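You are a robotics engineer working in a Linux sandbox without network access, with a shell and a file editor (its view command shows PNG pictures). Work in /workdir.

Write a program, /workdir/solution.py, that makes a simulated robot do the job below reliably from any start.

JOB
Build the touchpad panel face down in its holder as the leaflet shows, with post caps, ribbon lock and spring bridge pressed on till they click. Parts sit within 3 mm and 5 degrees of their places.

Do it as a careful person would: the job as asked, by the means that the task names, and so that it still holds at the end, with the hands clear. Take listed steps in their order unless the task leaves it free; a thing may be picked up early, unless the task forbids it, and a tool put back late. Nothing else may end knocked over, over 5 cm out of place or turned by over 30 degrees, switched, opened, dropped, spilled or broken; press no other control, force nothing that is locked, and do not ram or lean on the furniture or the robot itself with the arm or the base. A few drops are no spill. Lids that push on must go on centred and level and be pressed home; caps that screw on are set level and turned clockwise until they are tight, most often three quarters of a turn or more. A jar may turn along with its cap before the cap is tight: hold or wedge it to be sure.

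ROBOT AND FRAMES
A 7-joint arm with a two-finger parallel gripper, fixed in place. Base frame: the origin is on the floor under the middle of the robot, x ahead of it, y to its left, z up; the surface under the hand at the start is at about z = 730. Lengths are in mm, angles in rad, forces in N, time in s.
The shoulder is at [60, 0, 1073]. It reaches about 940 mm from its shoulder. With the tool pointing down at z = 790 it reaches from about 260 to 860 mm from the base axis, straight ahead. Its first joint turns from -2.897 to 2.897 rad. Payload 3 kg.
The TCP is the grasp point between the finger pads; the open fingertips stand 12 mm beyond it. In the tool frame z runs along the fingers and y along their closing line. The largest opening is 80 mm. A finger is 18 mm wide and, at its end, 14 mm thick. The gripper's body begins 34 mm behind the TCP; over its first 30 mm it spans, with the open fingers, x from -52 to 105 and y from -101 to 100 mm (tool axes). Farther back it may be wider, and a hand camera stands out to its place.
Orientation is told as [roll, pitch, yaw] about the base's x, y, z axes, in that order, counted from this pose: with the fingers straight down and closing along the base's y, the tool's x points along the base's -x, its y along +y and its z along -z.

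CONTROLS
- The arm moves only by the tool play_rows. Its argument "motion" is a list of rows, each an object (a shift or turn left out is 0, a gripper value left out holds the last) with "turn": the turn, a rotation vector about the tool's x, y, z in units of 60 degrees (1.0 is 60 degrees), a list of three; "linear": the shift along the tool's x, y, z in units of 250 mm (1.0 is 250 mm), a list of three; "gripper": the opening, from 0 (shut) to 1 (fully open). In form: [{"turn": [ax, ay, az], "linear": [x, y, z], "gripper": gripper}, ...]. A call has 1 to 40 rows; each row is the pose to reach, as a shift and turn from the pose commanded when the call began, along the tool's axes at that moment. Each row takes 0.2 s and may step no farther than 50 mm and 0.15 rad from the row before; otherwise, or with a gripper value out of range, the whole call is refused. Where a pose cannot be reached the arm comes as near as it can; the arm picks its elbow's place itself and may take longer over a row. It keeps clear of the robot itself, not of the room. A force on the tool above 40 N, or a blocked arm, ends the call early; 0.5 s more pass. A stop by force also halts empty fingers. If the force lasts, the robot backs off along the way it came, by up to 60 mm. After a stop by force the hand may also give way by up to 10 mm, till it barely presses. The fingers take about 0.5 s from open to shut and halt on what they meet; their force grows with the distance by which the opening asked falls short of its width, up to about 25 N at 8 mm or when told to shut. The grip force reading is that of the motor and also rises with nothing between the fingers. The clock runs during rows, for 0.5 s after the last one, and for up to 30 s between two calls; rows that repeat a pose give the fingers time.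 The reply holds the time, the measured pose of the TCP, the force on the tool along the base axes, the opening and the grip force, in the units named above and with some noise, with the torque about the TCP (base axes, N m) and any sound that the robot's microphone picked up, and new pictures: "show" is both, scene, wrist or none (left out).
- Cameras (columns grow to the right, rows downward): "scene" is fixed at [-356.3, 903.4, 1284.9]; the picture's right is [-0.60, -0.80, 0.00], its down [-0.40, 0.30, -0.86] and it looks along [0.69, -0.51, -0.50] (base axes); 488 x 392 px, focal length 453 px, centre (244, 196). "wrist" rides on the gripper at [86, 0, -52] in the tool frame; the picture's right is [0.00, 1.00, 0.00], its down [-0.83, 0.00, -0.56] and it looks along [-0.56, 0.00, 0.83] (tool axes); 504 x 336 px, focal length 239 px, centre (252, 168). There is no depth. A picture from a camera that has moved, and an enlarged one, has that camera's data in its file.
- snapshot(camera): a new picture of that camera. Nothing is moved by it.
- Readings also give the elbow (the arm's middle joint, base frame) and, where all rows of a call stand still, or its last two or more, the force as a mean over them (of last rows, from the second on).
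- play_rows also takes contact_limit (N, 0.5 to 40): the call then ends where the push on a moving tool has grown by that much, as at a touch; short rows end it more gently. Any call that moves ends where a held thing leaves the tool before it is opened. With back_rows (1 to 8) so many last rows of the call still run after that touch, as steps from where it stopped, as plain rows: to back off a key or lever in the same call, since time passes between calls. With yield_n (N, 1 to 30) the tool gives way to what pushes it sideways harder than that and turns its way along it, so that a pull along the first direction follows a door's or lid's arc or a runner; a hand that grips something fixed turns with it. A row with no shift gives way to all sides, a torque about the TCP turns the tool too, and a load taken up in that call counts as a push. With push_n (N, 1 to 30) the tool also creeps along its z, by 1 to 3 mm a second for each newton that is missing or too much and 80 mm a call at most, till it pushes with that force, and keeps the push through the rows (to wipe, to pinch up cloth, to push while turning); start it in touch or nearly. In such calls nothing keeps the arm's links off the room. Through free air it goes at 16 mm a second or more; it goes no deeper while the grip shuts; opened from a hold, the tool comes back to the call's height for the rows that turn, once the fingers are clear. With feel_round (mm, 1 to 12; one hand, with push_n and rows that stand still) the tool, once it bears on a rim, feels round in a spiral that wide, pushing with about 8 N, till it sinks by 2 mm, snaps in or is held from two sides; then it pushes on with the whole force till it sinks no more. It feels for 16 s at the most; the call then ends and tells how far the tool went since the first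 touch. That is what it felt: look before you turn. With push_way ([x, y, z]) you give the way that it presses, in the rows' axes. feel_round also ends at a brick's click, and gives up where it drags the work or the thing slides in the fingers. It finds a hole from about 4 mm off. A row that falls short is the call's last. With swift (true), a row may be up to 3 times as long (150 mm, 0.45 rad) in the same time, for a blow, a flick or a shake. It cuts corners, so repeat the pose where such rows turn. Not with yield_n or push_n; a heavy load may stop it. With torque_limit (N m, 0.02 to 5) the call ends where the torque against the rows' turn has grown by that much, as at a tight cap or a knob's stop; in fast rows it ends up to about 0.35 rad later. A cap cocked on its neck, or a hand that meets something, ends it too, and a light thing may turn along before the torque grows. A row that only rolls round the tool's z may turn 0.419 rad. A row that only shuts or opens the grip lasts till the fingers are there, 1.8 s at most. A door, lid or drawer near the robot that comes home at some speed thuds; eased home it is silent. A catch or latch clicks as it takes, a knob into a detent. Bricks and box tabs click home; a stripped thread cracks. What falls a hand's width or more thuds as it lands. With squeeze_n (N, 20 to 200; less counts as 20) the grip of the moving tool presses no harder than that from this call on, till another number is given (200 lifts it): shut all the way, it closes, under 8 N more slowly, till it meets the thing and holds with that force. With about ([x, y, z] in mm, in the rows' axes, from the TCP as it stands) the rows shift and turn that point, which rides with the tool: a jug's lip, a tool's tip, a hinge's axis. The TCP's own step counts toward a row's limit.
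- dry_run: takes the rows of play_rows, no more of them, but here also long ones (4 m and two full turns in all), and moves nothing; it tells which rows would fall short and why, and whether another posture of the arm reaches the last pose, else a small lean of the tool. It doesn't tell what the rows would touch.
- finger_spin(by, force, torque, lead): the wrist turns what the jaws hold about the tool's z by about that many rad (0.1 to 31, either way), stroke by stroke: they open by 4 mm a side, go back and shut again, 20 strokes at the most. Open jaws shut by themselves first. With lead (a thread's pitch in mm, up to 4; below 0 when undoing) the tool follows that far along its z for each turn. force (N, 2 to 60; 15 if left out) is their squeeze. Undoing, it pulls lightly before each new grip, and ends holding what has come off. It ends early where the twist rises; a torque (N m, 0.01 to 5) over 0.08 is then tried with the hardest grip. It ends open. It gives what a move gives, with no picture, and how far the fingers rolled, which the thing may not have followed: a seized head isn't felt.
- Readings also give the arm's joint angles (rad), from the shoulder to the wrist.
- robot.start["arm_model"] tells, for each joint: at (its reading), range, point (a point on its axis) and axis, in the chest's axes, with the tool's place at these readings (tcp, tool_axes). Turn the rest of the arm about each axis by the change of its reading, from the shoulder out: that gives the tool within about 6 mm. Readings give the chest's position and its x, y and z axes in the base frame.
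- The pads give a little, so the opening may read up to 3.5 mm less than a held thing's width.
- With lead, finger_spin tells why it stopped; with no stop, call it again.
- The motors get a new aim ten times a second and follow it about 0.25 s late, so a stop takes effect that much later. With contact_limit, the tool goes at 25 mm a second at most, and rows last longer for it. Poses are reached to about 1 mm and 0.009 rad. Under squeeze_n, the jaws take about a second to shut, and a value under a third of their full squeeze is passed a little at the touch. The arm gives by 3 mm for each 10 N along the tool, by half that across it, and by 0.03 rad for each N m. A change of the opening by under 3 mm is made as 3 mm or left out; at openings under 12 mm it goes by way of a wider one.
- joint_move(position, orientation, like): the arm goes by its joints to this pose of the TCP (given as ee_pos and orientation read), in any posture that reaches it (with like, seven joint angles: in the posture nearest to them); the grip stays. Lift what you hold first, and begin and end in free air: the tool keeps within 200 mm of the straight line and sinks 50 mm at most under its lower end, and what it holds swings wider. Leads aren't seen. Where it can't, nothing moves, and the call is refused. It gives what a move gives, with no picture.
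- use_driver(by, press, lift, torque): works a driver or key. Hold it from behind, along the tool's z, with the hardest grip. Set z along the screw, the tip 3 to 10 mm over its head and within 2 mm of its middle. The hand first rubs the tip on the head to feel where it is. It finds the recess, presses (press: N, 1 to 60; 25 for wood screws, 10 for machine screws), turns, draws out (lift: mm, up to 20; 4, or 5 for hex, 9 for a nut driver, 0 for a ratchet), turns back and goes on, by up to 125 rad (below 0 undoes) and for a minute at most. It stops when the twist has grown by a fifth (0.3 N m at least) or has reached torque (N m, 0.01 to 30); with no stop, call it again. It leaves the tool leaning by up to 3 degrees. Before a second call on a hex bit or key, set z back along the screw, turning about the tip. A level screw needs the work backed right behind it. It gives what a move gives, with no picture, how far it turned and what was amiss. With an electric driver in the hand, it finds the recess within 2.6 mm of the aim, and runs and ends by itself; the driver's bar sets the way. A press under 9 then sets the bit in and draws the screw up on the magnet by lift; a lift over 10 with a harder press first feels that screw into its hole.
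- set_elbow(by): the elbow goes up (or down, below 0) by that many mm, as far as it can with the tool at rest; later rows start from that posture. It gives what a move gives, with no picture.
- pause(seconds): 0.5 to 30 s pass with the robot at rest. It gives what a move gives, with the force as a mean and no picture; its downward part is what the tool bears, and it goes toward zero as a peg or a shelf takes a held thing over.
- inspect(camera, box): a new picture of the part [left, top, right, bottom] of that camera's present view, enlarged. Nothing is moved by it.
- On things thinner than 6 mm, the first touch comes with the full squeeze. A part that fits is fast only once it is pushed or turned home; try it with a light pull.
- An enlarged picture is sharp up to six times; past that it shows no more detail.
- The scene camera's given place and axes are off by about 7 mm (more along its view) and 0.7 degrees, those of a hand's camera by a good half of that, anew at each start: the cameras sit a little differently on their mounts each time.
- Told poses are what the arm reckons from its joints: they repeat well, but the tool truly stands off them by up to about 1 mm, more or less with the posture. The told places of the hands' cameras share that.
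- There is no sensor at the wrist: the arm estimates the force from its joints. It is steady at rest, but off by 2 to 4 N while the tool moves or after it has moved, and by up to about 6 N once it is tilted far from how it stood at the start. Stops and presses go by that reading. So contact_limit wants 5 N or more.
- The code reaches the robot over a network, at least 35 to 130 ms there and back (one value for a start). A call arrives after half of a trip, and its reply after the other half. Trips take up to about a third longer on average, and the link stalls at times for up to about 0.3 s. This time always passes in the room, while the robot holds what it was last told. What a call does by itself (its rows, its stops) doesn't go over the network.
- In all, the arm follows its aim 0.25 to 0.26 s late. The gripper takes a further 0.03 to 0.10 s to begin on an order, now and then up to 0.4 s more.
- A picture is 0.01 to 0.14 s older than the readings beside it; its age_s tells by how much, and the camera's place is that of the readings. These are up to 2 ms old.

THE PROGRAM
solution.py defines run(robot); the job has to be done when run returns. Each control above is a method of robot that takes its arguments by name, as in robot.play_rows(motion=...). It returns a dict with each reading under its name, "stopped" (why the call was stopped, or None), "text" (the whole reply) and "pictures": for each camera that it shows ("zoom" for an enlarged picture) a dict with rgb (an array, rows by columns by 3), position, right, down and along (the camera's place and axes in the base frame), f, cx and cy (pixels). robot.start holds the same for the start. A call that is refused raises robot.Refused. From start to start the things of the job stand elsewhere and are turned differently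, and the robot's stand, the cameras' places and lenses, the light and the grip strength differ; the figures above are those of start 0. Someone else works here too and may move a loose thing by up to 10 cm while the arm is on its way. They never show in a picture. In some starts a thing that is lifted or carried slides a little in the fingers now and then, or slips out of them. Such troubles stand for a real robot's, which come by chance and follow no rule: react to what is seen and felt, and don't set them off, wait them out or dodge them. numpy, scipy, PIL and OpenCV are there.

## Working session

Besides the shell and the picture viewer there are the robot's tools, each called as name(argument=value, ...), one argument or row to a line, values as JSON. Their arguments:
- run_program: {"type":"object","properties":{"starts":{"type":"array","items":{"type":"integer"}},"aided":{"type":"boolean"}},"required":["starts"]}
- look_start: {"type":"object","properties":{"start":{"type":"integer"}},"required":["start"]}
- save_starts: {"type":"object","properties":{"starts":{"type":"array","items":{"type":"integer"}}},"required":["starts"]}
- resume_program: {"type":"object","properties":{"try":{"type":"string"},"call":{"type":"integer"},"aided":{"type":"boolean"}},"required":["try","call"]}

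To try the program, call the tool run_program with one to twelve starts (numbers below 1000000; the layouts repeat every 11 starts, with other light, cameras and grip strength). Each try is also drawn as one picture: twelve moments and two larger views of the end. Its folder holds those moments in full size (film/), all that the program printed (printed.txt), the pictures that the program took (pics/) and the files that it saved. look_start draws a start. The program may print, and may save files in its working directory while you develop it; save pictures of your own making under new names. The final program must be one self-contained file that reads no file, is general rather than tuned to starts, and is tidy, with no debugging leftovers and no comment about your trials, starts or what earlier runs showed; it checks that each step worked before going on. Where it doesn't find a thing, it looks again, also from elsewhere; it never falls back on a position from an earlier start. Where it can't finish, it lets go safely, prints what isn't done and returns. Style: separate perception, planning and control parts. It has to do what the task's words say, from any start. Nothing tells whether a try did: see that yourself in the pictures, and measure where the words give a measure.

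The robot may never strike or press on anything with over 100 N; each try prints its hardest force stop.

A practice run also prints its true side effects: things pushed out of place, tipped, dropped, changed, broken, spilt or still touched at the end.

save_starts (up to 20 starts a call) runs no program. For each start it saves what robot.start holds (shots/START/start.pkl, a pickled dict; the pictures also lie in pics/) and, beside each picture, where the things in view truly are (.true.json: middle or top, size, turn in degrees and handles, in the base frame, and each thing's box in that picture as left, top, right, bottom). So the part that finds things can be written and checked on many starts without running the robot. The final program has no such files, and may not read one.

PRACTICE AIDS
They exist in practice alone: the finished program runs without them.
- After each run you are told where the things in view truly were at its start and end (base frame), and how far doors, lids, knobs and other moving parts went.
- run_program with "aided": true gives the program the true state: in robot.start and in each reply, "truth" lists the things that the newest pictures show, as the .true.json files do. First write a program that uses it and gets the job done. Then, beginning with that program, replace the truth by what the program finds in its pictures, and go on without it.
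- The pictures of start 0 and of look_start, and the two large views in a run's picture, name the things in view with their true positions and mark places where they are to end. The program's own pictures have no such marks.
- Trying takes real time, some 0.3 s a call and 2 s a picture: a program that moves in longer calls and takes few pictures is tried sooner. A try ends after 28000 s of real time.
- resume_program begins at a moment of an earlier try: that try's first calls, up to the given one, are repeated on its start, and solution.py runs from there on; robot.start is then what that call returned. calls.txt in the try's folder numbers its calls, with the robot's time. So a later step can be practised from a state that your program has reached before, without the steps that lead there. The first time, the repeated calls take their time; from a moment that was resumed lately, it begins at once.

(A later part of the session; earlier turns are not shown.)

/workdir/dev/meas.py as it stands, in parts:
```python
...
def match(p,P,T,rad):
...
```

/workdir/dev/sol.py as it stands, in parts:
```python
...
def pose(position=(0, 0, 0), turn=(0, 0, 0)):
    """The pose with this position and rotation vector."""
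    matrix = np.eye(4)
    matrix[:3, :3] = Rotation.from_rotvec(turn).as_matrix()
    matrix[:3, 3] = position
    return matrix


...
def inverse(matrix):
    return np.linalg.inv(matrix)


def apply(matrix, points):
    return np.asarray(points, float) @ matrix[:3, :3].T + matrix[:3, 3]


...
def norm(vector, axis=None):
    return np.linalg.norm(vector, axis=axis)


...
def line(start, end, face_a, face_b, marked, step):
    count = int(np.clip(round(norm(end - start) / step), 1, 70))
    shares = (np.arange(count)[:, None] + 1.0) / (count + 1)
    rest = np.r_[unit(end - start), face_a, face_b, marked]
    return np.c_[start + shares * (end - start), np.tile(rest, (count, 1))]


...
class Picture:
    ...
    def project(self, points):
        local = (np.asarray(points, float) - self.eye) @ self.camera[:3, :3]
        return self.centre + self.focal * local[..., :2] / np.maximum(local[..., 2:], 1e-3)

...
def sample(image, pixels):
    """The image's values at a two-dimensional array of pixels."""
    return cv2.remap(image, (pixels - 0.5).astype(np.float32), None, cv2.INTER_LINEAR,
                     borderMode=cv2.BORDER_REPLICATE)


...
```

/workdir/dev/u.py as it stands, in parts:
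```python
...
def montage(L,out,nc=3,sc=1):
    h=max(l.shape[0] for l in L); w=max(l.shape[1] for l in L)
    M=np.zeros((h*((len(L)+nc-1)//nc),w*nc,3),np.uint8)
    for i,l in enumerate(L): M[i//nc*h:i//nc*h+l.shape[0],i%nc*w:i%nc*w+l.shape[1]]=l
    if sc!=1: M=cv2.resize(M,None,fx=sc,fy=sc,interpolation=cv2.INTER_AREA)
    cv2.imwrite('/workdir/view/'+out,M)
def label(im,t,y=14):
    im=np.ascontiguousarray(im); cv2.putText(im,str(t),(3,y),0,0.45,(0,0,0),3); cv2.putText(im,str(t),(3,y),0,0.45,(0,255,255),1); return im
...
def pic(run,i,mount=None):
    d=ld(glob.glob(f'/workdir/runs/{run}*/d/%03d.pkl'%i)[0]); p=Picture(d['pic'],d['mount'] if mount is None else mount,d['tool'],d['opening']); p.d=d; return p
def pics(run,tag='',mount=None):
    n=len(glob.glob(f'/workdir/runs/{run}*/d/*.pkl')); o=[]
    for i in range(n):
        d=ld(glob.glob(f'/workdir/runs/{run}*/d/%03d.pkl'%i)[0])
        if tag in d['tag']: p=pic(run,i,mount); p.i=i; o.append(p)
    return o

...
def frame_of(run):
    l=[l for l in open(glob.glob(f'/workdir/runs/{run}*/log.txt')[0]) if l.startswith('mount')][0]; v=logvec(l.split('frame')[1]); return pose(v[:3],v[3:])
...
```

View /workdir/view/a.png

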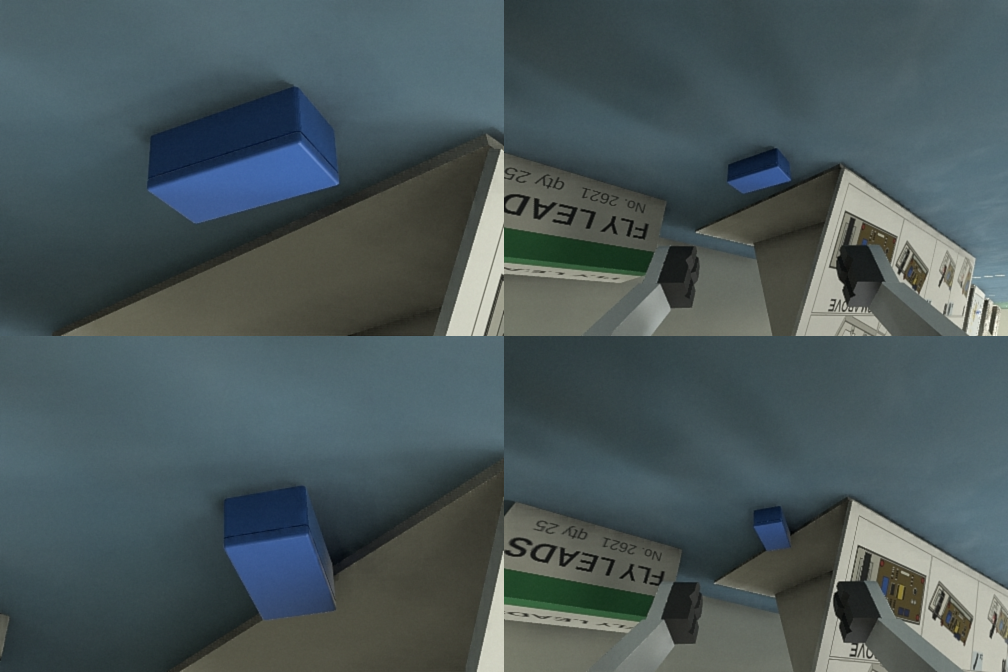

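```bash
cd /workdir/dev; cat > m2.py <<'E'
from u import *
# index of fallen cases
import os
cases=[]
for s in (34,35,37,38,40,41,42,43,44,45,46):
    r=f'017_start{s}'; L=open(f'../runs/{r}/log.txt').read().split('\n'); F=frame_of(r); cur=None; built=[]
    for l in L:
        m=re.match(r'  pic (\d+) fallen (far|near) (.*)',l)
        if m and m.group(2)=='far': cur=dict(run=r,far=int(m.group(1)),near=[],name=m.group(3),frame=F); cases.append(cur)
        elif m: cur['near'].append(int(m.group(1)))
        if l.startswith('FIRST'): first=int(l.split()[1])
        if l.startswith('FELL'):
            cur['first']=first; cur['line']=l
            if 'UNSEEN' in l: cases.pop(); continue
            to=np.array(re.search(r'to \[([^\]]*)\]',l).group(1).split(),float); cur['from']=apply(F,np.array(re.search(r'from \[([^\]]*)\]',l).group(1).split(),float))
            T=[t for t in pic(r,cur['far']).d['truth'] if t['name']==cur['name']]
            cur['t']=min(T,key=lambda t:norm(apply(inverse(F),t['centre'])-to))
pickle.dump(cases,open('cases.pkl','wb')); print(len(cases)); print(cases[0]['t'])
def crop(c,i,h=60):
    p=pic(c['run'],i); u=p.project(np.array(c['t']['centre'])); im=cv2.getRectSubPix(p.rgb[:,:,::-1].copy(),(2*h,2*h),tuple(map(float,u)))
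    return label(cv2.resize(im,(160,160)),f"{c['run'][-2:]} {c['t']['tilt']}")
L=[]
for c in cases:
    if c['name']=='post cap' and c['t']['tilt']>10 and len(L)<24: L+=[crop(c,i) for i in c['near']]
for c in cases:
    if c['name'] in('ribbon lock',) and c['t']['tilt']>10: L+=[crop(c,i,100) for i in c['near']]
for c in cases:
    if c['name'] in('button spring','grey spacer') and c['t']['tilt']>10: L+=[crop(c,i) for i in c['near']]
montage(L,'a.png',8)
E
python3 m2.py; grep "stock grey" ../runs/017_start46/log.txt
```

```text
88
{'name': 'post cap', 'centre': [318.0, 348.0, 736.0], 'size': [14.0, 14.0, 12.0], 'yaw': -120.0, 'tilt': 180, 'foot_top_z': [730.0, 742.0]}
stock grey spacer [([-391.0, -144.0], (0.81)), ([245.0, -144.0], (0.77)), ([118.0, -135.0], (0.75)), ([-250.0, 25.0], (0.73)), ([205.0, 362.0], (0.51)), ([375.0, -195.0], (0.48)), ([-675.0, 72.0], (0.34))]
```

View /workdir/view/a.png

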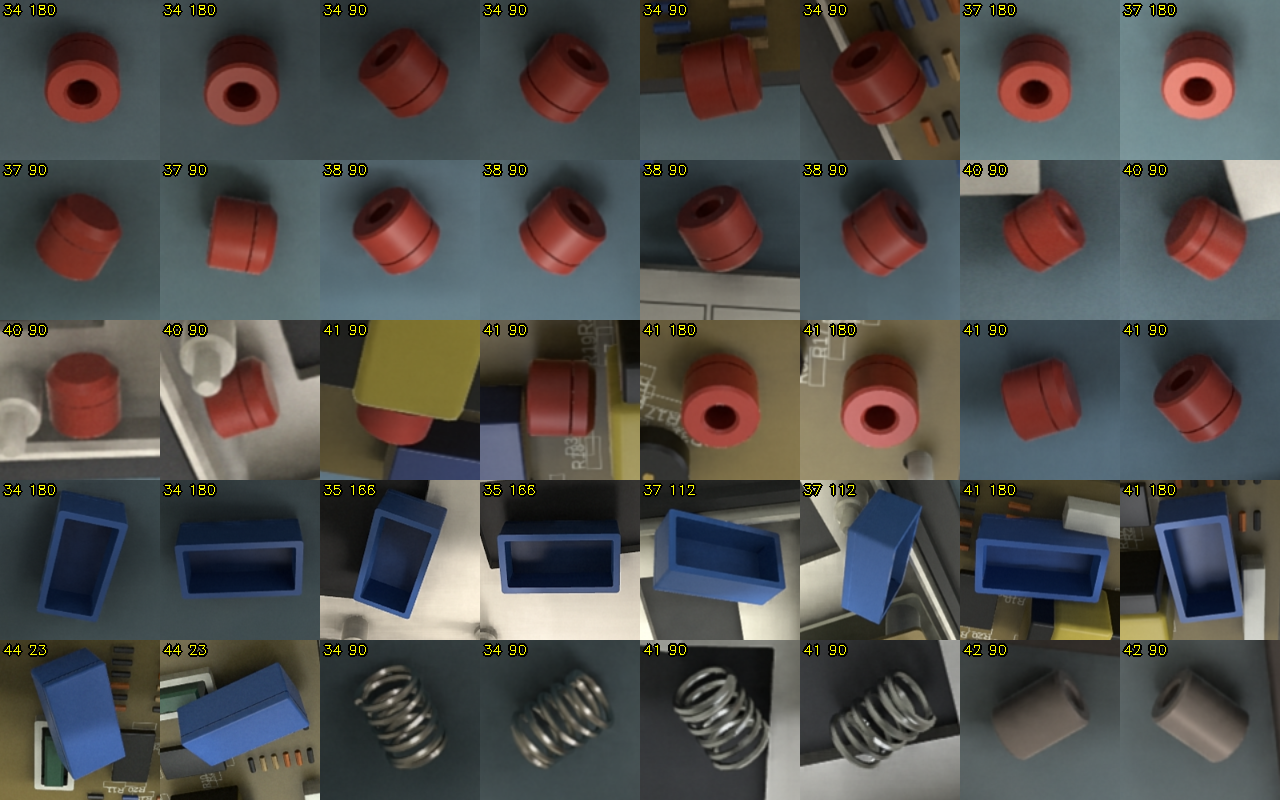

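```bash
cd /workdir/dev; cat > m3.py <<'E'
from u import *
L=[]
for r in ('017_start41','016_start26'):
    F=frame_of(r); P=pics(r,'circuit board'); p=[p for p in P if 'placed' in p.d['tag']][0]
    B=F@pose((-36,0,25)); 
    for z in (1.6,):
        x,y=np.meshgrid(np.arange(-100,100,.25),np.arange(56,-56,-.25)); im=sample(p.rgb[:,:,::-1].copy(),p.project(apply(B,np.dstack([x,y,x*0+z]))))
        for k in range(-80,81,20): cv2.line(im,(400+4*k,0),(400+4*k,8),(0,255,255)); label(im[:,400+4*k:],'')
        L.append(im)
    print(apply(inverse(B),p.eye).round())
r='017_start41'; F=frame_of(r); B=F@pose((-36,0,25))
for p in pics(r,'fallen near post cap')[:2]+pics(r,'fallen near ribbon')[:2]: pass
for p in pics(r,'fallen far')[:2]:
    u=p.project(B[:3,3]); L.append(cv2.resize(cv2.getRectSubPix(p.rgb[:,:,::-1].copy(),(200,112),tuple(map(float,u))),(800,448),interpolation=cv2.INTER_CUBIC)); print(apply(inverse(B),p.eye).round())
montage(L,'a.png',2)
E
python3 m3.py; ls ../runs/016_start26/film | head -20
```

```text
[ -3. -84. 121.]
[ -1. -93. 127.]
[   2. -164.  240.]
[  25. -204.  275.]
00_0s.png
01_24s.png
02_57s.png
03_80s.png
04_104s.png
05_134s.png
06_181s.png
07_227s.png
08_286s.png
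09_358s.png
10_450s.png
11_539s.png
```

View /workdir/view/a.png

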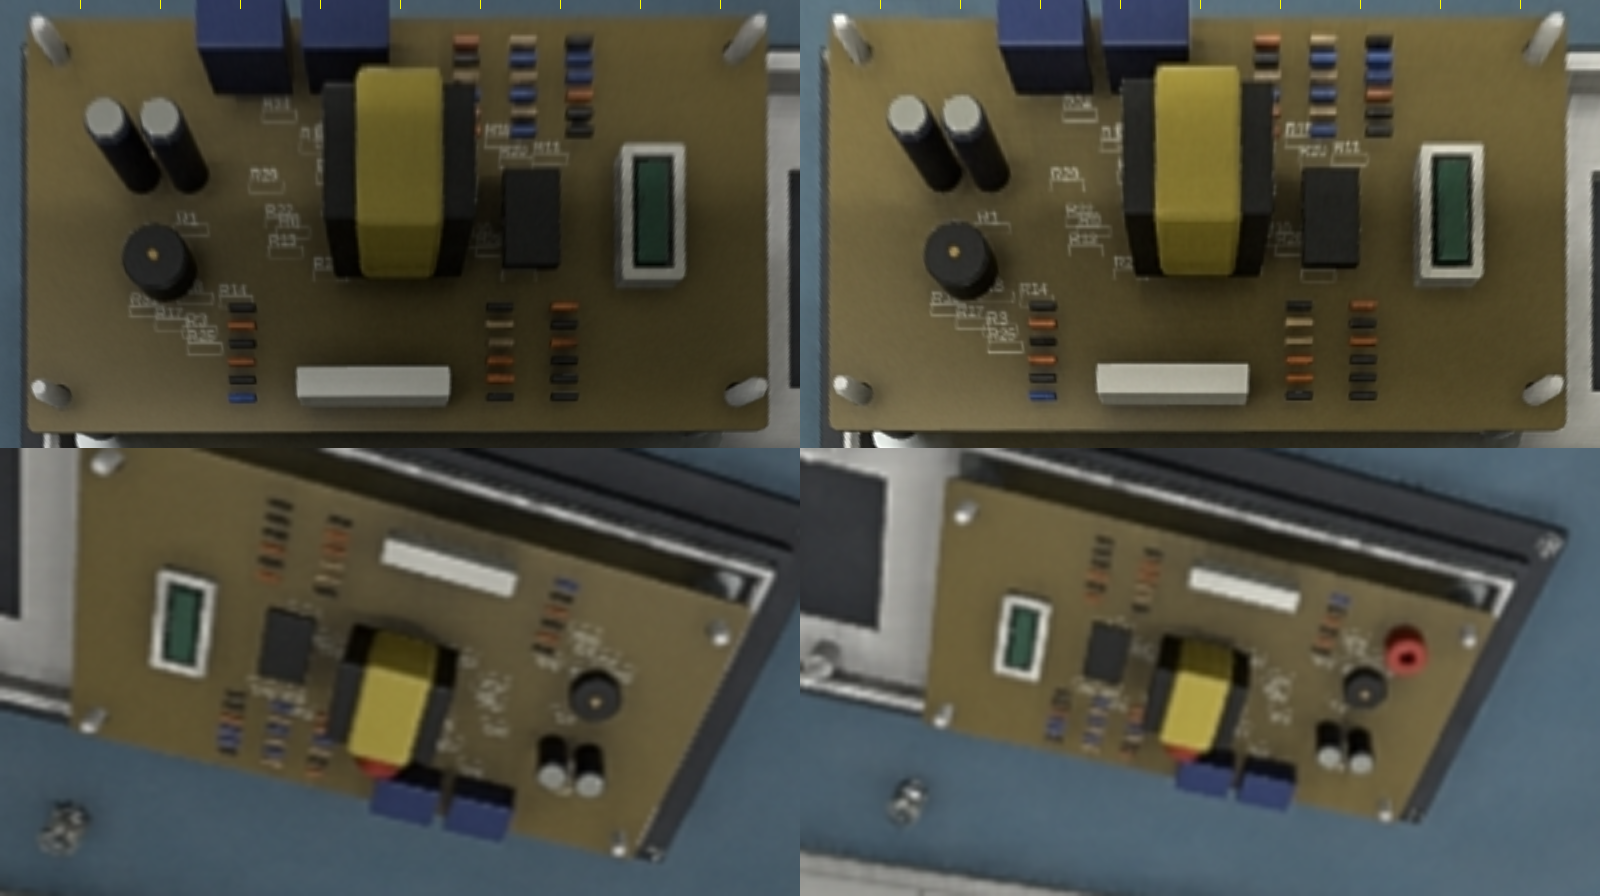

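```bash
cd /workdir; for f in runs/016_start29 runs/017_start44 runs/016_start33 runs/017_start40 runs/016_start31 runs/017_start42; do echo $f; grep -v "^  pic\|^swing\|^again\|^stock" $f/log.txt | cut -c1-170 | grep -A3 "^fetch backing plate (" ; done 2>/dev/null | head -60; cd dev; cat > m4.py <<'E'
from u import *
L=[]
for r in ('016_start29','017_start44'):
    P=pics(r,'plate table')[:2]
    L+=[cv2.resize(p.rgb[:,:,::-1].copy(),(672,448),interpolation=cv2.INTER_CUBIC) for p in P]
montage(L,'a.png',2)
E
python3 m4.py
```

```text
runs/016_start29
fetch backing plate ([4.71, 0.3, 0.0, 0.0], 2.1) [-334.   90.    0.]
examined backing plate [0.5 -0.3 0.0|0.000 0.000 -0.001] True T(-0.2 -0.2 -0.8 yaw -0 tilt 0)
take 119.0 [0.2 -0.5 0.3|-0.001 -0.002 -0.003] 47.6 42.6 None
DROPPED backing plate stopped in row 5: the held thing left the tool; the commanded pose is now the measured one [314.2 789.4 792.8]
--
fetch backing plate ([4.71, 0.2, 0.0, 0.0], 1.9) [-327.   78.    0.]
examined backing plate [0.0 0.3 0.0|0.000 0.000 -0.002] True T(0.1 -0.1 -0.8 yaw -0 tilt 0)
take 154.1 [-0.1 -0.0 -0.7|-0.002 -0.001 0.004] 47.6 42.7 None
fetch backing plate  [-300.   20.    0.]
runs/017_start44
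fetch backing plate ([4.71, 0.3, -6.0, 0.0], 2.8) [-362.  171.    0.]
examined backing plate [0.8 0.5 0.0|0.000 0.000 0.001] True T(-1.0 -0.4 0.9 yaw -0 tilt 0)
take 131.2 [-0.2 0.2 -1.4|0.008 -0.002 -0.001] 47.6 29.3 None
fetch backing plate  [-340.  100.    0.]
runs/016_start33
fetch backing plate ([4.71, 0.3, -6.0, 0.0], 2.8) [-363.  169.    0.]
examined backing plate [-0.4 1.2 0.0|0.000 0.000 -0.015] True T(-0.9 -1.4 -0.3 yaw -0 tilt 0)
take 107.1 [-0.4 0.3 -0.4|-0.003 0.000 -0.001] 47.6 34.3 None
fetch backing plate  [-340.  100.    0.]
runs/017_start40
fetch backing plate ([4.71, 0.3, 0.0, 0.0], 2.1) [-333.   88.    0.]
examined backing plate [-0.7 0.7 0.0|0.000 0.000 -0.002] True T(1.1 0.5 0.7 yaw 0 tilt 0)
take 114.1 [-0.7 0.1 -0.7|-0.002 -0.002 -0.005] 47.8 24.0 None
fetch backing plate  [-300.   20.    0.]
runs/016_start31
runs/017_start42
```

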